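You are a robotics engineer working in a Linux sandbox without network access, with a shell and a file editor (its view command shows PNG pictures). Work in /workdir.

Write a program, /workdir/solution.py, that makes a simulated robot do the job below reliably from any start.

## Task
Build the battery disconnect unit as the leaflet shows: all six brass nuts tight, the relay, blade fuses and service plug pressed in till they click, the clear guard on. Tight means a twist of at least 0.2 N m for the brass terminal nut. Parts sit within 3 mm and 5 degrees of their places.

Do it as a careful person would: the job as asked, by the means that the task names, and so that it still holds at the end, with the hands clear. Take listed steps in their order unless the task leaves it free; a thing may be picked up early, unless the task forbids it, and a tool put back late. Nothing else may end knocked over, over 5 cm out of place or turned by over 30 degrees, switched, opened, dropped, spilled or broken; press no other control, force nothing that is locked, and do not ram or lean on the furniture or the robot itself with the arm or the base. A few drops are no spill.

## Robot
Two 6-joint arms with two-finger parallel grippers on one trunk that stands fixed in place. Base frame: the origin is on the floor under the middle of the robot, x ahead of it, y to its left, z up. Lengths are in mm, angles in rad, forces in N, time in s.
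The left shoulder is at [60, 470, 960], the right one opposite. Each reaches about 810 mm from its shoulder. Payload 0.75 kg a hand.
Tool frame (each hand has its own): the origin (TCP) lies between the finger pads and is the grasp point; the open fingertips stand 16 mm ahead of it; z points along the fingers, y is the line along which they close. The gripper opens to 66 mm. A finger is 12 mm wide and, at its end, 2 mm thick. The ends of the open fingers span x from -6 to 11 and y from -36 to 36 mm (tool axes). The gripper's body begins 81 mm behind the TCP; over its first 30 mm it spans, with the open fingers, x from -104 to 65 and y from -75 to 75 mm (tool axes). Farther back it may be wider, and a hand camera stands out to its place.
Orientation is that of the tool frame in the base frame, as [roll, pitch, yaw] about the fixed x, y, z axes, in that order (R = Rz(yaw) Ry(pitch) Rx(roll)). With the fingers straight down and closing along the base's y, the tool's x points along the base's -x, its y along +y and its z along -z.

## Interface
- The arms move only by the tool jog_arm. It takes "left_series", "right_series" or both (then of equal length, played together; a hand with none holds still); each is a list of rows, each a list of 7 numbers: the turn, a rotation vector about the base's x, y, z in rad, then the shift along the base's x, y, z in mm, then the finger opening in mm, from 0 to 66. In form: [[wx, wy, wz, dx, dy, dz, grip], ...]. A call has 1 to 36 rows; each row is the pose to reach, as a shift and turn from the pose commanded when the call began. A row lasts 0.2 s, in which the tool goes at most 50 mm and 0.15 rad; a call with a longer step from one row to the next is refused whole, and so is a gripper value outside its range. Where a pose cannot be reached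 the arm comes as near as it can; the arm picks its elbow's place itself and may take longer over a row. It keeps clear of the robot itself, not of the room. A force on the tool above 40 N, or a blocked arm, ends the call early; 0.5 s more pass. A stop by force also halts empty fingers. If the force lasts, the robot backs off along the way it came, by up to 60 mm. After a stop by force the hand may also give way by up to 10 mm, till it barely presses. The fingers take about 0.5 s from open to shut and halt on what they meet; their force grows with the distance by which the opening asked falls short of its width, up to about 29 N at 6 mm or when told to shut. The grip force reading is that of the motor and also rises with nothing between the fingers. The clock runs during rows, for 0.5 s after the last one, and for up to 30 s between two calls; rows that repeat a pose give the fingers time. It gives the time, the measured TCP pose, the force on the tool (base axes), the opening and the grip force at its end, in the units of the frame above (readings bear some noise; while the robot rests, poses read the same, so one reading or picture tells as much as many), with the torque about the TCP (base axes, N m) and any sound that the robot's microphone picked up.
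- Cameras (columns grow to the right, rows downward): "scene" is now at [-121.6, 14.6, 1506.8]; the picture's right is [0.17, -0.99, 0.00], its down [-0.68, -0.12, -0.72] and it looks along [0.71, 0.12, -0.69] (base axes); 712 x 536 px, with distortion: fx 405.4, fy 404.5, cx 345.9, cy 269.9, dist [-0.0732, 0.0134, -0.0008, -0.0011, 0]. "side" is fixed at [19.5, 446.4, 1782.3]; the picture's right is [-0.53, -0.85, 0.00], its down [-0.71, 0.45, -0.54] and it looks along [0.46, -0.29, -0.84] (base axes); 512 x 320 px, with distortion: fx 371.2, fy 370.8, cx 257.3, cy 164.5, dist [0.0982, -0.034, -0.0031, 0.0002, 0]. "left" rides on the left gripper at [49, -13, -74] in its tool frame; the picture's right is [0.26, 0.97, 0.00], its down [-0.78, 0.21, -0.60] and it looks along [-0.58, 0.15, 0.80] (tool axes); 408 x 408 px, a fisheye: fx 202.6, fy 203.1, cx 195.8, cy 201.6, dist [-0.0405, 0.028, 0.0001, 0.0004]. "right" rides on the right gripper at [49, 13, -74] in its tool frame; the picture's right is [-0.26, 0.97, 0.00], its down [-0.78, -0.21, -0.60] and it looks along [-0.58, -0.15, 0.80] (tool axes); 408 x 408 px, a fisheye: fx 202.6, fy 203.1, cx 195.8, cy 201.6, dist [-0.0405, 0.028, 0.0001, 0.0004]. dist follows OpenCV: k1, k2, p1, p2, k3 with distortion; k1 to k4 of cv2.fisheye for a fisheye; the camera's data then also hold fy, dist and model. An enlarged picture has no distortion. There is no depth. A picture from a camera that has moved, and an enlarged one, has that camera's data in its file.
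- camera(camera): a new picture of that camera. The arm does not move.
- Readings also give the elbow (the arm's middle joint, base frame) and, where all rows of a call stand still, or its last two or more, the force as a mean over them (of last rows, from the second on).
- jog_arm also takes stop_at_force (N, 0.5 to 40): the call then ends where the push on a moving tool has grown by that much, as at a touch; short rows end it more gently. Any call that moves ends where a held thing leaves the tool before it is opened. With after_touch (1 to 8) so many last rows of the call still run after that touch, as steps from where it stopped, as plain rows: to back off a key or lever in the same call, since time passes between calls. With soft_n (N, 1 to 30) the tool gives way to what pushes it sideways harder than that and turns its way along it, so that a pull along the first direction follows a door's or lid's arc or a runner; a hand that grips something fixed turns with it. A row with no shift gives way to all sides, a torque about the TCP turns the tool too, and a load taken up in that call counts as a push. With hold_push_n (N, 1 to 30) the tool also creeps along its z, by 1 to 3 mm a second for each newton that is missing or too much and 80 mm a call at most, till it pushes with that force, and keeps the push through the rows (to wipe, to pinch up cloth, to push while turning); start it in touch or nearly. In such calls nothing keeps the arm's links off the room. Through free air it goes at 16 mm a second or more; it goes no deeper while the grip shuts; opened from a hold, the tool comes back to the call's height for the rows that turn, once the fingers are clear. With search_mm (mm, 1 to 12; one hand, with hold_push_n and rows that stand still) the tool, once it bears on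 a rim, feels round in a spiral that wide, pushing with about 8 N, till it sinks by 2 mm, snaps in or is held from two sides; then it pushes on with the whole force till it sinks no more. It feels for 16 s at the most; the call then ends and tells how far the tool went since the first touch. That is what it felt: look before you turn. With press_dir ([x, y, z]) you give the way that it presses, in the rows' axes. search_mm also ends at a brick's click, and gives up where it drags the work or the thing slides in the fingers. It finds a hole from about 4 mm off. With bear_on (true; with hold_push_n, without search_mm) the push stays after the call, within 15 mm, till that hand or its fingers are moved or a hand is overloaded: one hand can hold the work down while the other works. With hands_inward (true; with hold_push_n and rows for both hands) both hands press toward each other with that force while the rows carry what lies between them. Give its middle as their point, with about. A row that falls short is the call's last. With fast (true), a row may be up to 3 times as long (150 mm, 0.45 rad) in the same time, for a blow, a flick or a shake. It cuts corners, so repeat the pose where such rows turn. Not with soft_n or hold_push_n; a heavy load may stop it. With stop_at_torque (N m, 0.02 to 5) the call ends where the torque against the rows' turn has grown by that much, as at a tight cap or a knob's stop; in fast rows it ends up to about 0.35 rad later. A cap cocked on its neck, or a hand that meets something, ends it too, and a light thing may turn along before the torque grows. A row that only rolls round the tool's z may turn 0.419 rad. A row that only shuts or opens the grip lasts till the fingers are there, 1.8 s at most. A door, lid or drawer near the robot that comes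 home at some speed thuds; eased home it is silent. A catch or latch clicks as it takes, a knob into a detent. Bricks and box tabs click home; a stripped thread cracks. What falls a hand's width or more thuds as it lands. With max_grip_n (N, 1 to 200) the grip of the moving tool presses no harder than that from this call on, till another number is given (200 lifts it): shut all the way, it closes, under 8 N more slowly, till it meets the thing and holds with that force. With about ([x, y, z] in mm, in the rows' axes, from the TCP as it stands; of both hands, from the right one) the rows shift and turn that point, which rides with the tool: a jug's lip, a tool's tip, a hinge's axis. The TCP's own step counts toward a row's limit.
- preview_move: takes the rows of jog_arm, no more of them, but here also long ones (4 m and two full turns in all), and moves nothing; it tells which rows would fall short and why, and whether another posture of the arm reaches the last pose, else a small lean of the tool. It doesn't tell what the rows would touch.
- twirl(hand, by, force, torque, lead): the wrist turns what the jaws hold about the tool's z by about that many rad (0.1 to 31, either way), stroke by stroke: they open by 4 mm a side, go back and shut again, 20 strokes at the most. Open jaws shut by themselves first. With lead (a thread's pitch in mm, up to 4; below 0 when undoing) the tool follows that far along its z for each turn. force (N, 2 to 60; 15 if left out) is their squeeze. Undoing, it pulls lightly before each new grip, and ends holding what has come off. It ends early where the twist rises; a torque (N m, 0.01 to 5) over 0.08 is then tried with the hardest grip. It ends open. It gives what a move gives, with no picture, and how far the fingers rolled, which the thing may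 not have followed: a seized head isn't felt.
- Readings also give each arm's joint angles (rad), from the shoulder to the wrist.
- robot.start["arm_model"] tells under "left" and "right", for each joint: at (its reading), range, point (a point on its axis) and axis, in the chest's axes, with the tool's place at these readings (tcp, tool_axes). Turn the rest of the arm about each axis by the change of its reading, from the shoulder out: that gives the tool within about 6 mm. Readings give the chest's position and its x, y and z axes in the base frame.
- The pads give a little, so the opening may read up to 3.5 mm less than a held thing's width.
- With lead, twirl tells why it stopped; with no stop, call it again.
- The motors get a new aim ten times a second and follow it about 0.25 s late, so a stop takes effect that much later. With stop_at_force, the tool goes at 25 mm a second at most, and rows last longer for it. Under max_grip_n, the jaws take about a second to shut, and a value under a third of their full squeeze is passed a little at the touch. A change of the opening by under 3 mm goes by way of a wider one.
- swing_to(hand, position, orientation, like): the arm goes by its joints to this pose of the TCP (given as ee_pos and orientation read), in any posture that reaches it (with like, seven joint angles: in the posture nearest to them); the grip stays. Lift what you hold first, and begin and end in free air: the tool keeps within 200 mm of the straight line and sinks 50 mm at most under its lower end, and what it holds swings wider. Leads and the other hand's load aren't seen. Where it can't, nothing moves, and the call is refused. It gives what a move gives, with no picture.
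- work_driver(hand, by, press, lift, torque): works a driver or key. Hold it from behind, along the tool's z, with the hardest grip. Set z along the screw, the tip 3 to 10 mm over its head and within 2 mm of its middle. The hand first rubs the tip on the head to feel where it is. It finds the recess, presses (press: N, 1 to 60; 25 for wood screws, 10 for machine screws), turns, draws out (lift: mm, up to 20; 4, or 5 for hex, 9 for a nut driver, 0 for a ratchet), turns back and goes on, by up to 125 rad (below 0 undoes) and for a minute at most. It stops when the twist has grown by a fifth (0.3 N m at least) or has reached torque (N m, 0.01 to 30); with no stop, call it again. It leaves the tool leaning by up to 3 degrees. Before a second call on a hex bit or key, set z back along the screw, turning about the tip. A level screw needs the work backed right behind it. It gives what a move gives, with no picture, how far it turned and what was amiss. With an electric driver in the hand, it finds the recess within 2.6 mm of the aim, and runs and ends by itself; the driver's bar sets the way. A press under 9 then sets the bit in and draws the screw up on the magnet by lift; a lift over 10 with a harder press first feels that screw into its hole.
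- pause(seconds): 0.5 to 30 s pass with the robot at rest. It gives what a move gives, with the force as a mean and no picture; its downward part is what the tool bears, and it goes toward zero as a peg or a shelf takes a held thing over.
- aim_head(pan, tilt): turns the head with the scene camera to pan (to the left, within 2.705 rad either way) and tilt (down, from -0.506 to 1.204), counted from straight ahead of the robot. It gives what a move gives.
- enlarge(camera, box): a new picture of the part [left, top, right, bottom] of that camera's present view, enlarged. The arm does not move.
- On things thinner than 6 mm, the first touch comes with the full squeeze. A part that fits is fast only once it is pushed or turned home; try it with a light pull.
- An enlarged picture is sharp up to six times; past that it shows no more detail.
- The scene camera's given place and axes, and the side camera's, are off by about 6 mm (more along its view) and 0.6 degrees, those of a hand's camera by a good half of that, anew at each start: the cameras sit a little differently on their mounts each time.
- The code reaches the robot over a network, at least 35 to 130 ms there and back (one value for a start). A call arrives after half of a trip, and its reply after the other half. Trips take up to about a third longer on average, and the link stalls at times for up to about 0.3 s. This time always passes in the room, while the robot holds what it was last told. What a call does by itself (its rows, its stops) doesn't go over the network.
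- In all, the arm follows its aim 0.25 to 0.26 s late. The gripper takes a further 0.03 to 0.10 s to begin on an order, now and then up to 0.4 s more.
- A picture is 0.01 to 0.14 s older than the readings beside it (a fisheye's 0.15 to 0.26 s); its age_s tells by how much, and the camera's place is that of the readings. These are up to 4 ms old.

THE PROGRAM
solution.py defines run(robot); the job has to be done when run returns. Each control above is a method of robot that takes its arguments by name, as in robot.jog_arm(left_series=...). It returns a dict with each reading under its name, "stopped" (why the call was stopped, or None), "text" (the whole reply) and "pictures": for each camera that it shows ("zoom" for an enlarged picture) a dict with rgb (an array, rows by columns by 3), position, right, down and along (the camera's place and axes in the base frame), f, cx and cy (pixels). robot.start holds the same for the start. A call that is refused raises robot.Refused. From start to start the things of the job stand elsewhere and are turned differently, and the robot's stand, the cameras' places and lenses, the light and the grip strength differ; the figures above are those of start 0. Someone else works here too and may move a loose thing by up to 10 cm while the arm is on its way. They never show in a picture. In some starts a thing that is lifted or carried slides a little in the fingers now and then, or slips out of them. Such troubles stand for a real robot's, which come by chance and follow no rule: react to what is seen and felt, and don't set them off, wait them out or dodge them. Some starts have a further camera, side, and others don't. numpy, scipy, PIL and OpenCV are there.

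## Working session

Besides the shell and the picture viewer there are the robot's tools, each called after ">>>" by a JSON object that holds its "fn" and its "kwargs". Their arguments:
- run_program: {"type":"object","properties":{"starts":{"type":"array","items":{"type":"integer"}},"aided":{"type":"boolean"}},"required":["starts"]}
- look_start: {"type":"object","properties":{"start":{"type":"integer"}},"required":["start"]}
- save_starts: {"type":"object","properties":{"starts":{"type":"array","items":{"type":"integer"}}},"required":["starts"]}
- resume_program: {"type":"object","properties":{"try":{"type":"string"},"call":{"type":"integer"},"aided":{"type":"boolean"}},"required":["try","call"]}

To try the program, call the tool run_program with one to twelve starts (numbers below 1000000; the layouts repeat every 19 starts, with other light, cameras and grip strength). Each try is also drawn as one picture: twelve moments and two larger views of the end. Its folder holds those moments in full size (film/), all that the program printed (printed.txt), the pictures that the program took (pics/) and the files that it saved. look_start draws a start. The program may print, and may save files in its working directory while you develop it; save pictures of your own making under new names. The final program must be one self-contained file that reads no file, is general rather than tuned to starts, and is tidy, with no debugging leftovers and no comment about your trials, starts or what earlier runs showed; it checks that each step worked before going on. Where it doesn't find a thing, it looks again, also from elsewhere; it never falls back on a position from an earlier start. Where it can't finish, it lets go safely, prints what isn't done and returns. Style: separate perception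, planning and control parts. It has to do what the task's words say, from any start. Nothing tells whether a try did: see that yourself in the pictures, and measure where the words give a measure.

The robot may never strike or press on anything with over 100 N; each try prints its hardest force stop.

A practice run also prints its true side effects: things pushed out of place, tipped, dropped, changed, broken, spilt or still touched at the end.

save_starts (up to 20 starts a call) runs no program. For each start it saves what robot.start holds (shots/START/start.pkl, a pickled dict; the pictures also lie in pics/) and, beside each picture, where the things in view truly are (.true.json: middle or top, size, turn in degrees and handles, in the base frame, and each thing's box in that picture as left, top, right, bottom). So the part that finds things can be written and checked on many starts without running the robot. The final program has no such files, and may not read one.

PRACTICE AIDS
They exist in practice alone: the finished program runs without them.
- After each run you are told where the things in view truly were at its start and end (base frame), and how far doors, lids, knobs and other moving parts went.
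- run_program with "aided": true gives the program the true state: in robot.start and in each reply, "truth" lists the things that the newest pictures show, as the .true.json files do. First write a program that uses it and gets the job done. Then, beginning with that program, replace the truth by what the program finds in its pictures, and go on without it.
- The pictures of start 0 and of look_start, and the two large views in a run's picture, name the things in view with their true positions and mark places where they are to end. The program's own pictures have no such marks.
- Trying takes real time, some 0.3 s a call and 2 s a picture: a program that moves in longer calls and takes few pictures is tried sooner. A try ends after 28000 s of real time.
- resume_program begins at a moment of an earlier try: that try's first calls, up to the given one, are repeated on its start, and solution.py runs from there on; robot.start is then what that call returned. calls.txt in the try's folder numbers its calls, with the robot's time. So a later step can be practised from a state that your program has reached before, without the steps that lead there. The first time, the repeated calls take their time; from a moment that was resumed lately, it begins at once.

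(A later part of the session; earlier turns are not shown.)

```bash
cd /workdir && wc src/*.py && cat solution.py
```

```text
   326   1573  13195 src/a_geometry.py
   128    832   6534 src/b_kinematics.py
   271   1822  14552 src/c_fitting.py
   197   1454  10964 src/d_models.py
   217   1462  12734 src/e_search.py
   223   1674  14089 src/f_world.py
   233   1349  11450 src/g_control.py
   184   1270  11220 src/h_sight.py
   189   1546  11484 src/i_holds.py
   334   2660  21804 src/i_planning.py
   265   1685  14867 src/j_skills.py
   171    691   7278 src/k_job.py
  2738  18018 150171 total
import sys; sys.path.insert(0,'/workdir/dev')
from rig import *
def run(robot):
    w=restore(robot,'031_start1/ck_0167*.pkl')
    w.done+=[n for n in w.steps() if n not in ('back contactor','guard')]
    w.ATTEMPTS=4
    go(w)
```

```bash
cd /workdir && cat src/e_search.py src/f_world.py
```

```text
from c_fitting import *  # build: drop
from d_models import *  # build: drop
from scipy import ndimage  # build: import

# ----------------------------------------------------------------------------
# Perception: seeking things by their colours
# ----------------------------------------------------------------------------

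# Colours as they compare with the bench's: lightness (log), hue (degrees from orange toward green) and saturation.
TINTS = {
    "bench": ((-0.7, 0.15), None, (0, 0.04)), "mat": ((-1.1, -0.3), None, (0, 0.06)),
    "black": ((-3.0, -1.0), None, (0, 0.2)), "slate": ((-1.6, -0.4), None, (0, 0.25)),
    "steel": ((-1.0, 0.5), (170, 270), (0.03, 0.16)), "white": ((-0.7, 0.6), (-15, 15), (0.08, 0.2)),
    "cream": ((-0.7, 0.6), (0, 16), (0.16, 0.3)), "brass": ((-1.5, 0.5), (12, 18), (0.55, 2.0)),
    "yellow": ((-1.6, 0.4), (19, 26), (0.7, 2.4)), "copper": ((-1.3, 0.1), (-6, 0), (0.65, 1.15)),
    "orange": ((-1.3, 0.2), (-2, 10), (1.1, 2.6)), "red": ((-1.8, -0.1), (-34, -22), (0.6, 2.0)),
    "green": ((-1.4, 0.2), (95, 120), (0.4, 1.2)), "blue": ((-1.5, 0.2), (175, 195), (0.5, 1.5)),
}


def outside(values, bounds):
    return np.maximum(0, np.maximum(bounds[0] - values, values - bounds[1]))


class Colouring:
    """How much each place of a picture looks like each material, on a grid with about a millimetre between its cells."""

    def __init__(self, picture, bench_z):
        self.picture = picture
        ray = picture.rays(picture.size / 2)[0]
        distance = (picture.pose[2, 3] - bench_z) / max(-ray[2], 0.35) * max(ray @ picture.pose[:3, 2], 0.5)
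        self.stride = max(1, round(picture.focal[0] / distance))
        self.cell = self.stride * distance / picture.focal[0]
        self.pixels = np.stack(np.meshgrid(*(np.arange(0, n, self.stride, np.float32) for n in picture.size)), -1)
        colours = picture.sample(self.pixels, max(2, self.stride))
        self.valid = (colours.sum(-1) > 0) & picture.contains(self.pixels, 1)
        self.logs, self.glare = np.log(colours + 12), colours[..., :2].min(-1) > 228
        self.rays = np.vstack([picture.rays(row).astype(np.float32) for row in self.pixels])
        self.claimed = np.zeros(self.valid.shape, bool)
        self.light = self.hue = self.saturation = None
        self._likeness = {}

    def level(self, z, every=1):
        """Where the cells lie if they are at the height z."""
        rays, eye = self.rays.reshape(*self.valid.shape, 3)[::every, ::every], self.picture.pose[:3, 3].astype(np.float32)
        return eye + rays * np.float32(z - eye[2]) / np.minimum(rays[..., 2:], -1e-3)

    def balance(self, bench):
        """Takes the colours relative to the bench's, given as logs."""
        r, g, b = np.moveaxis(self.logs - bench.astype(np.float32), -1, 0)
        self.light = (r + g + b) / 3
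        self.hue, self.saturation = np.degrees(np.arctan2(g - (r + b) / 2, r - b)), np.hypot(r - b, g - (r + b) / 2)
        self._likeness = {}

    def like(self, name):
        if name not in self._likeness:
            light, hue, saturation = TINTS[name]
            miss = (outside(self.light, light) / 0.15) ** 2 + (outside(self.saturation, saturation) / (0.02 + 0.1 * self.saturation)) ** 2
            if hue:
                turn = outside(np.abs((self.hue - np.mean(hue) + 180) % 360 - 180), (0, np.ptp(hue) / 2))
                miss += (np.radians(turn) * self.saturation / (0.025 + 0.025 * self.saturation)) ** 2
            if name in ("brass", "white"):
                miss = np.where(self.glare & ((self.saturation > 0.1) | (name == "white")), np.minimum(miss, 1.0), miss)
            self._likeness[name] = (np.exp(-0.5 * miss) * self.valid).astype(np.float32)
        return self._likeness[name]

    def evidence(self, material, window):
        """From -1 to 1: how much the cells speak for this material rather than for the bench or a mat."""
        name = list(COLOURS)[material]
        plain = np.maximum(self.like("bench")[window], self.like("mat")[window])
        if name not in TINTS:
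            return np.zeros_like(plain)
        like = self.like(name)[window]
        weight = 0.5 if name in ("black", "steel", "slate") else 1.0
        telling = 0.15 if name in ("white", "steel") else 1.0       # these mirror the bench where the lamp doesn't reach
        value = weight * (like - telling * plain * (1 - 0.5 * like) - 0.35 * (1 - like) * (1 - plain))
        return np.where(self.claimed[window] | ~self.valid[window], np.float32(-0.1), value)

    def covered(self, body):
        return np.isfinite(body.cast(self.picture.pose[:3, 3], self.rays)[0]).reshape(self.claimed.shape)

    def claim(self, body):
        """Sets aside the cells that a known thing accounts for."""
        far, piece = body.cast(self.picture.pose[:3, 3], self.rays)
        material = np.where(np.isfinite(far), body.shape.material.astype(np.int8)[piece], -1).reshape(self.claimed.shape)
        for m in np.unique(material[material >= 0]):
            name = list(COLOURS)[m]
            if name in TINTS and name != "mat":
                near = cv2.dilate((material == m).astype(np.uint8), np.ones((5, 5))) > 0
                self.claimed |= near & ((self.like(name) > 0.1) | (self.saturation < 0.3) & (material == m))

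    def seeds(self, kind, region, most):
        """The pixels round which the kind's marks show best."""
        score = region.astype(np.float32)
        for name, radius in kind.marks:
            blur, mask = radius / self.cell, self.like(name) * ~self.claimed
            coarse = cv2.resize(mask, None, fx=1 / 3, fy=1 / 3, interpolation=cv2.INTER_AREA)
            share = cv2.resize(cv2.GaussianBlur(coarse, (0, 0), blur / 3), mask.shape[::-1])
            score *= share * (share > 0.12) if name == kind.marks[0][0] else np.minimum(1, share * radius / 1.5)
        peaks = np.argwhere((score == ndimage.maximum_filter(score, int(2 * kind.marks[0][1] / self.cell) | 1)) & (score > 0.04))
        return [self.pixels[v, u].astype(float) for v, u in peaks[np.argsort(-score[tuple(peaks.T)])][:most]]


class Looks:
    """How a kind looks from all round: for each direction, points on what shows of it, their materials and the area it covers."""

    POINTS = 150
    _known = {}

    def __init__(self, kind):
        self.shape, n = kind.plain, 140
        height, turn = 1 - (2 * np.arange(n) + 1) / n, np.arange(n) * 2.39996
        self.directions = np.c_[np.sqrt(1 - height ** 2) * np.cos(turn), np.sqrt(1 - height ** 2) * np.sin(turn), height]
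        self.points, self.materials = np.zeros((n, self.POINTS, 3), np.float32), np.zeros((n, self.POINTS), int)
        self.areas, self.anchors = np.zeros(n), np.zeros((n, 3))
        self.anchor_material = MATERIAL[kind.marks[0][0]]

    @classmethod
    def of(cls, kind):
        if kind not in cls._known:
            cls._known[kind] = cls(kind)
        return cls._known[kind]

    def nearest(self, directions):
        index = (directions @ self.directions.T).argmax(1)
        for k in np.unique(index[self.areas[index] == 0]):
            self._draw(k)
        return index

    def _draw(self, k):
        shape, direction = self.shape, self.directions[k]
        across = rotation_between(UP, direction)[:, :2] @ rot_z(0.4)[:2, :2]
        grid, cell = np.linspace(-shape.radius, shape.radius, int(np.clip(shape.radius, 36, 130)), retstep=True)
        eye = shape.middle + 1200 * direction
        rays = unit(shape.middle + np.stack(np.meshgrid(grid, grid), -1).reshape(-1, 2) @ across.T - eye)
        far, piece = shape.cast(eye, rays)
        hit = np.flatnonzero(np.isfinite(far))
        points, materials = eye + rays[hit] * far[hit, None], shape.material[piece[hit]]
        anchor = materials == self.anchor_material
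        some = np.linspace(0, len(hit) - 1, self.POINTS).astype(int)
        self.points[k], self.materials[k], self.areas[k] = points[some], materials[some], len(hit) * cell ** 2
        self.anchors[k] = points[anchor].mean(0) if anchor.any() else shape.middle


class Search:
    """The poses of one kind that best account for the colours round a seed."""

    def __init__(self, colouring, kind, seed, floor_z):
        self.colouring, self.kind, self.looks, self.floor_z = colouring, kind, Looks.of(kind), floor_z
        self.eye, self.ray = colouring.picture.pose[:3, 3], colouring.picture.rays(seed)[0]
        self.random = np.random.default_rng(0)
        reach = int((2 if kind is CHASSIS else 1.3) * kind.shape.radius / colouring.cell) + 15
        self.corner = np.maximum(0, (seed / colouring.stride).astype(int) - reach)
        window = tuple(slice(c, c + 2 * reach + 1) for c in self.corner[::-1])
        materials = np.unique(kind.plain.material)
        self.layer = np.searchsorted(materials, np.arange(len(COLOURS)))
        self.evidence = [colouring.evidence(m, window) for m in materials]
        self._blur(0.6)

    def _blur(self, mm):
        maps = [cv2.GaussianBlur(e, (0, 0), max(0.5, mm / self.colouring.cell)) for e in self.evidence]
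        self.maps = np.pad(maps, ((0, 0), (1, 1), (1, 1)), constant_values=-0.2)

    def _judge(self, R, aims):
        """For rotations, with the anchor on the rays aims: the positions, the mean evidence and the area."""
        index = self.looks.nearest(-np.einsum("nij,ni->nj", R, aims))
        anchors = np.einsum("nij,nj->ni", R, self.looks.anchors[index])
        height = self.floor_z - (R[:, 2] @ self.kind.shape.hull.T).min(1) + anchors[:, 2]
        positions = self.eye + aims * ((height - self.eye[2]) / np.minimum(aims[:, 2], -0.1))[:, None] - anchors
        pixels = self.colouring.picture.project(self.looks.points[index] @ R.transpose(0, 2, 1) + positions[:, None])
        cells = np.clip(np.rint(pixels / self.colouring.stride - self.corner + 1).astype(int), 0, np.array(self.maps.shape[:0:-1]) - 1)
        return positions, self.maps[self.layer[self.looks.materials[index]], cells[..., 1], cells[..., 0]].mean(1), self.looks.areas[index]

    def _distinct(self, R, worth, count, angle):
        chosen, open_ = [], np.argsort(-worth)
        while len(open_) and len(chosen) < count:
            chosen.append(open_[0])
            alike = np.einsum("nij,sij->ns", R[open_], R[open_[0]] @ self.kind.turns).max(1)
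            open_ = open_[alike < 1 + 2 * math.cos(angle)]
        return np.array(chosen)

    def _worth(self, R, aims):
        positions, mean, area = self._judge(R, aims)
        steady = np.exp(-(1 - np.abs(R[:, 2]).max(1)) / 0.01)
        return positions, mean, area * (mean + 0.02 * steady)

    def run(self, count, level):
        """A few distinct poses, upright ones if level, each with its mean evidence, the best first."""
        yaws = np.array([rot_z(a) for a in np.arange(0, 360, 4 if level else 12) * DEG])
        R = yaws
        if not level:
            sides = [rot_x(k * math.pi / 2) for k in range(4)] + [rot_y(k * math.pi / 2) for k in (-1, 1)]
            R = np.vstack([yaws @ side for side in sides] + [Rotation.random(400, random_state=0).as_matrix()])
        aims = np.tile(self.ray, (len(R), 1))
        distance = (self.floor_z - self.eye[2]) / min(self.ray[2], -0.1)
        free = np.array([0, 0, 0.3]) if level else np.ones(3)
        rounds = ((16, 0.2, 0.18 * self.kind.shape.radius, 3.0), (12, 0.15, 3.0, 2.0), (10, 0.1, 1.5, 1.2), (8, 0.06, 1.0, 0.8), (6, 0.04, 0.6, 0.6))
        self._blur(3.0)
        positions, mean, worth = self._worth(R, aims)
        for kept, turn, slide, blur in rounds:
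            best = np.repeat(self._distinct(R, worth, kept, 0.4), 28)
            size = self.random.random((len(best), 1)) * 1.3 * (np.arange(len(best)) % 28 > 0)[:, None]
            R = Rotation.from_rotvec(turn * free * size * self.random.standard_normal((len(best), 3))).as_matrix() @ R[best]
            aims = unit(aims[best] + slide / distance * size * self.random.standard_normal((len(best), 3)))
            self._blur(blur)
            positions, mean, worth = self._worth(R, aims)
            if kept == 12 and mean.max() < 0.15:
                self._blur(0.6)
                return []
        best = self._distinct(R, worth, count, 0.4)
        return [(make_pose(R[k], positions[k]), mean[k]) for k in best if worth[k] > 0.6 * worth[best[0]] > 0]

    def mean_evidence(self, T):
        index = self.looks.nearest(unit(apply(inverse(T), self.eye))[None])[0]
        cells = self.colouring.picture.project(apply(T, self.looks.points[index])) / self.colouring.stride - self.corner + 1
        cells = np.clip(np.rint(cells).astype(int), 0, np.array(self.maps.shape[:0:-1]) - 1)
        return float(self.maps[self.layer[self.looks.materials[index]], cells[:, 1], cells[:, 0]].mean()), self.looks.areas[index]
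from e_search import *  # build: drop

# ----------------------------------------------------------------------------
# Perception: what stands where on the bench
# ----------------------------------------------------------------------------
# The bench's frame lies midway between the two mats: x to the right, y to the back.

USUAL_BENCH_Z = 740.0
TRAY_X = (-305.0, 305.0)
BENCH_X, BENCH_Y = (-610.0, 600.0), (-214.0, 350.0)
LEAFLET = Shape([box((-212, 212), (y, y + 9), (1.73 * (y - 168), 1.73 * (y - 159)), "white", edges=False) for y in range(168, 330, 8)])
TUB = Shape([box((595, 900), (60, 400), (0, 130), "white", edges=False)])
DECK = Shape([box((0, 208), (-780, 780), (0, 892), "clear", edges=False)])      # the robot's own, in the base frame, with the berth that the arms give it


def stitched(tiles, wide):
    """One picture out of enlarged parts of the picture wide, each brought to its brightness."""
    f = float(np.median([t["f"] for t in tiles]))
    corners = np.array([(np.array([(0, 0), t["rgb"].shape[1::-1]]) - (t["cx"], t["cy"])) * f / t["f"] for t in tiles])
    low, size = corners[:, 0].min(0), (corners[:, 1].max(0) - corners[:, 0].min(0)).astype(int)
    rgb, whole = np.zeros((size[1], size[0], 3), np.uint16), Picture(wide)
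    for tile in tiles:
        part = Picture(tile)
        grid = np.stack(np.meshgrid(*(np.linspace(10, n - 10, 30) for n in part.size)), -1)
        there = whole.project(part.pose[:3, 3] + 1000 * part.rays(grid)).reshape(grid.shape)
        gain = np.median((whole.sample(there) + 1) / (part.sample(grid, 4) + 1), (0, 1))
        scale = f / tile["f"]
        warp = np.c_[np.eye(2) * scale, -low - 0.5 - part.centre * scale]
        cv2.warpAffine(np.maximum(part.rgb * gain, 1).astype(np.uint16), warp, tuple(size), dst=rgb,
                       flags=cv2.INTER_CUBIC, borderMode=cv2.BORDER_TRANSPARENT)
    return dict(tiles[0], rgb=rgb, f=f, fy=f * tiles[0].get("fy", tiles[0]["f"]) / tiles[0]["f"], cx=-low[0], cy=-low[1])


class World:
    """The bench and the things on it."""

    def __init__(self):
        self.bench_z = USUAL_BENCH_Z
        self.head = self.bench = self.chassis = None
        self.trays, self.furniture, self.things = [], [], []

    def bodies(self, without=()):
        return [b for b in [self.chassis, *self.trays, *self.things] if b is not None and b not in without]

    def move_chassis(self, pose):
        for thing in self.things:
            if thing.place:
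                thing.pose = pose @ inverse(self.chassis.pose) @ thing.pose
        self.chassis.pose = pose

    def of_kind(self, kind):
        return [thing for thing in self.things if thing.kind is kind]

    def ground(self, points):
        """The height of the bench, a mat or the chassis' plate under each point."""
        z = np.full(points.shape[:-1], self.bench_z)
        for body, height in [(tray, MAT) for tray in self.trays] + [(self.chassis, FLOOR)] * (self.chassis is not None):
            local = apply(inverse(body.pose), points)[..., :2]
            z[(np.abs(local) < body.shape.bounds[1, :2]).all(-1)] = self.bench_z + height
        return z

    def over_chassis(self, thing):
        return self.ground(thing.middle()[None])[0] > self.bench_z + MAT

    def on_bench(self, points, margin=0.0):
        x, y = np.moveaxis(apply(inverse(self.bench), points)[..., :2], -1, 0)
        return (x > BENCH_X[0] + margin) & (x < BENCH_X[1] - margin) & (y > BENCH_Y[0] + margin) & (y < BENCH_Y[1] - margin)

    def lowered(self, shape, T, ray):
        """The pose slid along ray till the shape rests on the ground."""
        points = apply(T, shape.points)
        return shift(*ray * (points[:, 2] - self.ground(points)).min() / max(-ray[2], 0.2)) @ T

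    def lay_out(self, picture):
        """Finds the chassis and the mats in the head's picture, and corrects the camera's pose so that they lie level."""
        self.head, colouring = picture.frame, Colouring(picture, self.bench_z)
        x, y, _ = np.moveaxis(colouring.level(self.bench_z, 4), -1, 0)
        logs = colouring.logs[::4, ::4][(x > 380) & (x < 650) & (np.abs(y) < 560) & colouring.valid[::4, ::4]]
        light = logs.mean(1)
        colouring.balance(np.median(logs[(light > np.percentile(light, 78)) & (light < np.percentile(light, 92))], 0))
        self.bench = self._find_mats(colouring)
        self.trays = [Thing(kind, self.bench @ shift(x)) for kind, x in zip(TRAYS, TRAY_X)]
        found = self.candidates(colouring, CHASSIS)
        if not found:
            return None
        self.chassis = found[0][1].expect((3, 3, 25), (1.0 * DEG, 1.0 * DEG, 2 * DEG))
        Fit([(picture, self.chassis)], [self.chassis], [self.chassis], 1500).run((4, 2, 1), search=True)
        seen = self.chassis.pose
        level = make_pose(rot_z(yaw_of(seen)), seen[:3, 3])
        picture.frame.pose = level @ inverse(seen) @ picture.frame.pose
        self.chassis.pose, self.bench_z = level, level[2, 3]
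        self.bench = self._find_mats(colouring)
        for tray, x in zip(self.trays, TRAY_X):
            tray.pose = self.bench @ shift(x)
            Fit([(picture, tray)], [tray.expect((5, 5, 0.5), (1e-3, 1e-3, 1.5 * DEG))], self.bodies(), 800).run((6, 3, 2), search=True)
        bodies = [body.expect((2, 2, 0.02), (1e-5, 1e-5, DEG), make_pose(rot_z(yaw_of(body.pose)), [*body.pose[:2, 3], self.bench_z]))
                  for body in self.bodies()]
        Fit([(picture, body) for body in bodies], [picture.frame.expect(2, 0.2 * DEG)] + bodies, bodies, 2000).run((2, 1))
        left, right = (tray.pose[:3, 3] for tray in self.trays)
        self.bench = make_pose(rot_z(math.atan2(*(right - left)[1::-1])), (left + right) / 2)
        self.furniture = [Body(LEAFLET, self.bench), Body(TUB, self.bench), Body(DECK, np.eye(4))]
        return self.chassis

    def _find_mats(self, colouring):
        """The bench's frame: where two dark rectangles lie in light surroundings."""
        cell, best = 4.0, (-np.inf, None)
        u, v = np.meshgrid(np.arange(-470, 471, cell), np.arange(-190, 191, cell))
        beyond = np.maximum(np.abs(np.abs(u) - TRAY_X[1]) - 140, np.abs(v) - 165)
        kernel = (((beyond < 0) & (beyond > -20)) * 1.0 - ((beyond > 0) & (beyond < 20))).astype(np.float32)
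        dark = np.clip(-colouring.light / 0.4, 0, 1) * 2 - 1
        dark = (dark * colouring.valid * (colouring.saturation < 0.12)).astype(np.float32)
        x, y = np.meshgrid(np.arange(-720, 721, cell), np.arange(-400, 401, cell))
        for yaw in np.arange(-110, -69, 2) * DEG:
            T = make_pose(rot_z(yaw), (530, 0, self.bench_z))
            cells = colouring.picture.project(apply(T, np.stack([x, y, np.full_like(x, MAT)], -1))) / colouring.stride
            match = cv2.matchTemplate(cv2.remap(dark, cells.astype(np.float32), None, cv2.INTER_LINEAR), kernel, cv2.TM_CCORR)
            row, column = np.unravel_index(match.argmax(), match.shape)
            if match.max() > best[0]:
                best = match.max(), T @ shift(x[row, column] - u[0, 0], y[row, column] - v[0, 0])
        return best[1]

    def coloured(self, picture, others):
        """The picture's colouring, balanced where the bench or a mat should show, with what others account for set aside."""
        colouring = Colouring(picture, self.bench_z)
        some = np.s_[::5, ::5]
        ground, logs = colouring.level(self.bench_z, 5).reshape(-1, 3), colouring.logs[some].reshape(-1, 3)
        eye = picture.pose[:3, 3]
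        _, material, index = cast_rays(self.bodies() + self.furniture + others, eye, unit(ground - eye))
        mat = material == MATERIAL["mat"]
        plain = (mat | (index < 0) & self.on_bench(ground, 10)) & colouring.valid[some].ravel()
        logs = (logs + 0.5 * mat[:, None])[plain] if plain.sum() > 20 else logs
        colouring.balance(np.median(logs, 0) + np.percentile(logs.mean(1), 60) - np.median(logs.mean(1)))
        for body in others:
            colouring.claim(body)
        return colouring

    def candidates(self, colouring, kind, others=(), near=None):
        """Likely things of a kind in the picture, as (merit, thing), the best first. near: (point, distance) to which the search keeps."""
        lifted = colouring.level(self.bench_z + MAT + kind.plain.middle[2], 4)
        x, y = np.moveaxis(apply(inverse(self.bench), lifted)[..., :2], -1, 0)
        allowed = self.on_bench(lifted, -15) & ((np.abs(x) > 214) | (y < 165))
        if near:
            allowed &= np.linalg.norm((lifted - near[0])[..., :2], axis=-1) < near[1]
        allowed = cv2.resize(allowed.astype(np.uint8), colouring.valid.shape[::-1], interpolation=cv2.INTER_NEAREST) > 0
        found = []
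        for seed in colouring.seeds(kind, allowed, 4 if near else 2 * kind.count + 8):
            search = self.search_at(colouring, kind, seed)
            poses = search.run(2, True) if kind.level else search.run(4, False) + search.run(1, True)
            guesses = [T for T, mean in poses if mean > 0.15 or kind is CHASSIS]
            if guesses:
                found.append(self.best_of(kind, guesses, [colouring.picture], list(others), search))
        return sorted(found, key=lambda f: -f[0])

    def search_at(self, colouring, kind, pixel):
        floor_z = self.bench_z if kind is CHASSIS else float(self.ground(colouring.picture.on_level(pixel, self.bench_z + 15))[0])
        return Search(colouring, kind, pixel, floor_z)

    def best_of(self, kind, guesses, pictures, others, search=None):
        """Fits each guess, the best one's look-alikes, and the nearest poses of rest. Gives the merit of the best, and it as a thing."""
        judge = functools.partial(self._judge, kind, pictures, others, search)
        tried = [judge(T) for T in guesses]
        _, merit, best = max(tried, key=lambda t: t[0])
        if (merit > 0.08 or self._by_hand(pictures, best.pose)) and not kind.level:
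            tried += [judge(T) for T in kind.look_alikes(best.pose)]
            for _, _, thing in sorted(tried, key=lambda t: -t[0])[:2]:
                R = thing.pose[:3, :3]
                axis = R[:, np.abs(R[2]).argmax()]
                if abs(axis[2]) > math.cos(28 * DEG):
                    tried.append(judge(turned_about(thing.pose, rotation_between(axis * np.sign(axis[2]), UP), thing.middle()), True))
        return max(tried, key=lambda t: t[0])[1:]

    @staticmethod
    def _by_hand(pictures, T):
        return norm(pictures[-1].pose[:3, 3] - T[:3, 3]) < 450

    def _judge(self, kind, pictures, others, search, start, resting=False):
        """Fits a guess to the pictures' edges. Gives its rank among other guesses, its merit, and the thing."""
        thing, fit, by_hand = Thing(kind, start), None, self._by_hand(pictures, start)
        grounded = kind is not CHASSIS and (resting or not by_hand)
        tilt, yaw = (2 * DEG, 3 * DEG) if kind.level else (1.5 * DEG if resting else 10 * DEG, 10 * DEG)
        for searching, steps in ((True, (1.8, 0.9) if kind.level or by_hand else (0.9,)), (False, (0.6, 0.25) if by_hand else (0.9, 0.3))):
            ray = unit(thing.middle() - (pictures[-1] if grounded else self.head).pose[:3, 3])
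            if grounded:
                thing.pose = self.lowered(kind.shape, thing.pose, ray)
            thing.expect((4, 4, 0.5 if grounded and by_hand else 4), (tilt, tilt, yaw), make_pose(start[:3, :3], thing.pose[:3, 3]) if resting else None)
            thing.weight[:3, :3] -= np.outer(ray, ray) * (1 / 4 ** 2 - 1 / 10 ** 2) * (not grounded)
            fit = Fit([(picture, thing) for picture in pictures], [thing], others + [thing], 250).run(steps, searching, thing.middle())
        if grounded and not by_hand:
            thing.pose = self.lowered(kind.shape, thing.pose, ray)
        quality = np.mean([share for share, count in (fit.quality(picture=picture) for picture in pictures) if count > 10] or [0])
        mean, area = search.mean_evidence(thing.pose) if search else (0.6, 1)
        merit = quality * max(mean, 0) * self._plausible(thing)
        odds = (1.1 if resting else 1) * (0.55 if thing.pose[2, 2] < -0.6 and kind is not MAIN_FUSE else 1)
        thing.debug = quality, mean, fit  # build: drop
        return quality * merit * area ** 0.5 * odds, merit, thing

    def _plausible(self, thing):
        """Near 1 round the kit; less toward the back of the bench, and for a thing that would stick in the leaflet."""
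        x, y, _ = apply(inverse(self.bench), thing.corners()).T
        sunk = max(0, (y - LEAFLET.bounds[0, 1] - 8)[np.abs(x) < 205].max(initial=0)) * (thing.kind is not GUARD)
        return math.exp(-0.5 * (max(0, y.mean() - 230) / 70) ** 2 - 0.5 * (sunk / 8) ** 2)

    def shows(self, picture, thing, others):
        """Whether the picture shows a thing where it is believed to be."""
        seen = Thing(thing.kind, thing.pose).expect(1.5, 2 * DEG)
        quality = Fit([(picture, seen)], [seen], others + [seen], 250).run((1.2, 0.6, 0.3), at=seen.middle()).quality()[0]
        print("   shows", thing.kind.name, "%.2f" % quality) if quality < 0.45 else None  # build: drop
        return quality > 0.25

    def find(self, picture, kinds, others=(), near=None):
        """Seeks the things of these kinds that are missing, and adds those that it finds."""
        known = self.bodies() + list(others)
        colouring = self.coloured(picture, known)
        for least in (0.3, 0.2, 0.12):
            missing = [kind for kind in kinds if len(self.of_kind(kind)) < kind.count]
            found = [c for kind in missing for c in self.candidates(colouring, kind, known, near) if c[0] > least]
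            for merit, thing in sorted(found, key=lambda c: -c[0] * c[1].shape.radius ** 0.5):
                covered = colouring.covered(Body(thing.kind.plain, thing.pose))
                if len(self.of_kind(thing.kind)) < thing.kind.count and colouring.claimed[covered].mean() < 0.4:
                    self.things.append(thing)
                    known.append(thing)
                    colouring.claim(thing)
                    thing.round = least  # build: drop
```

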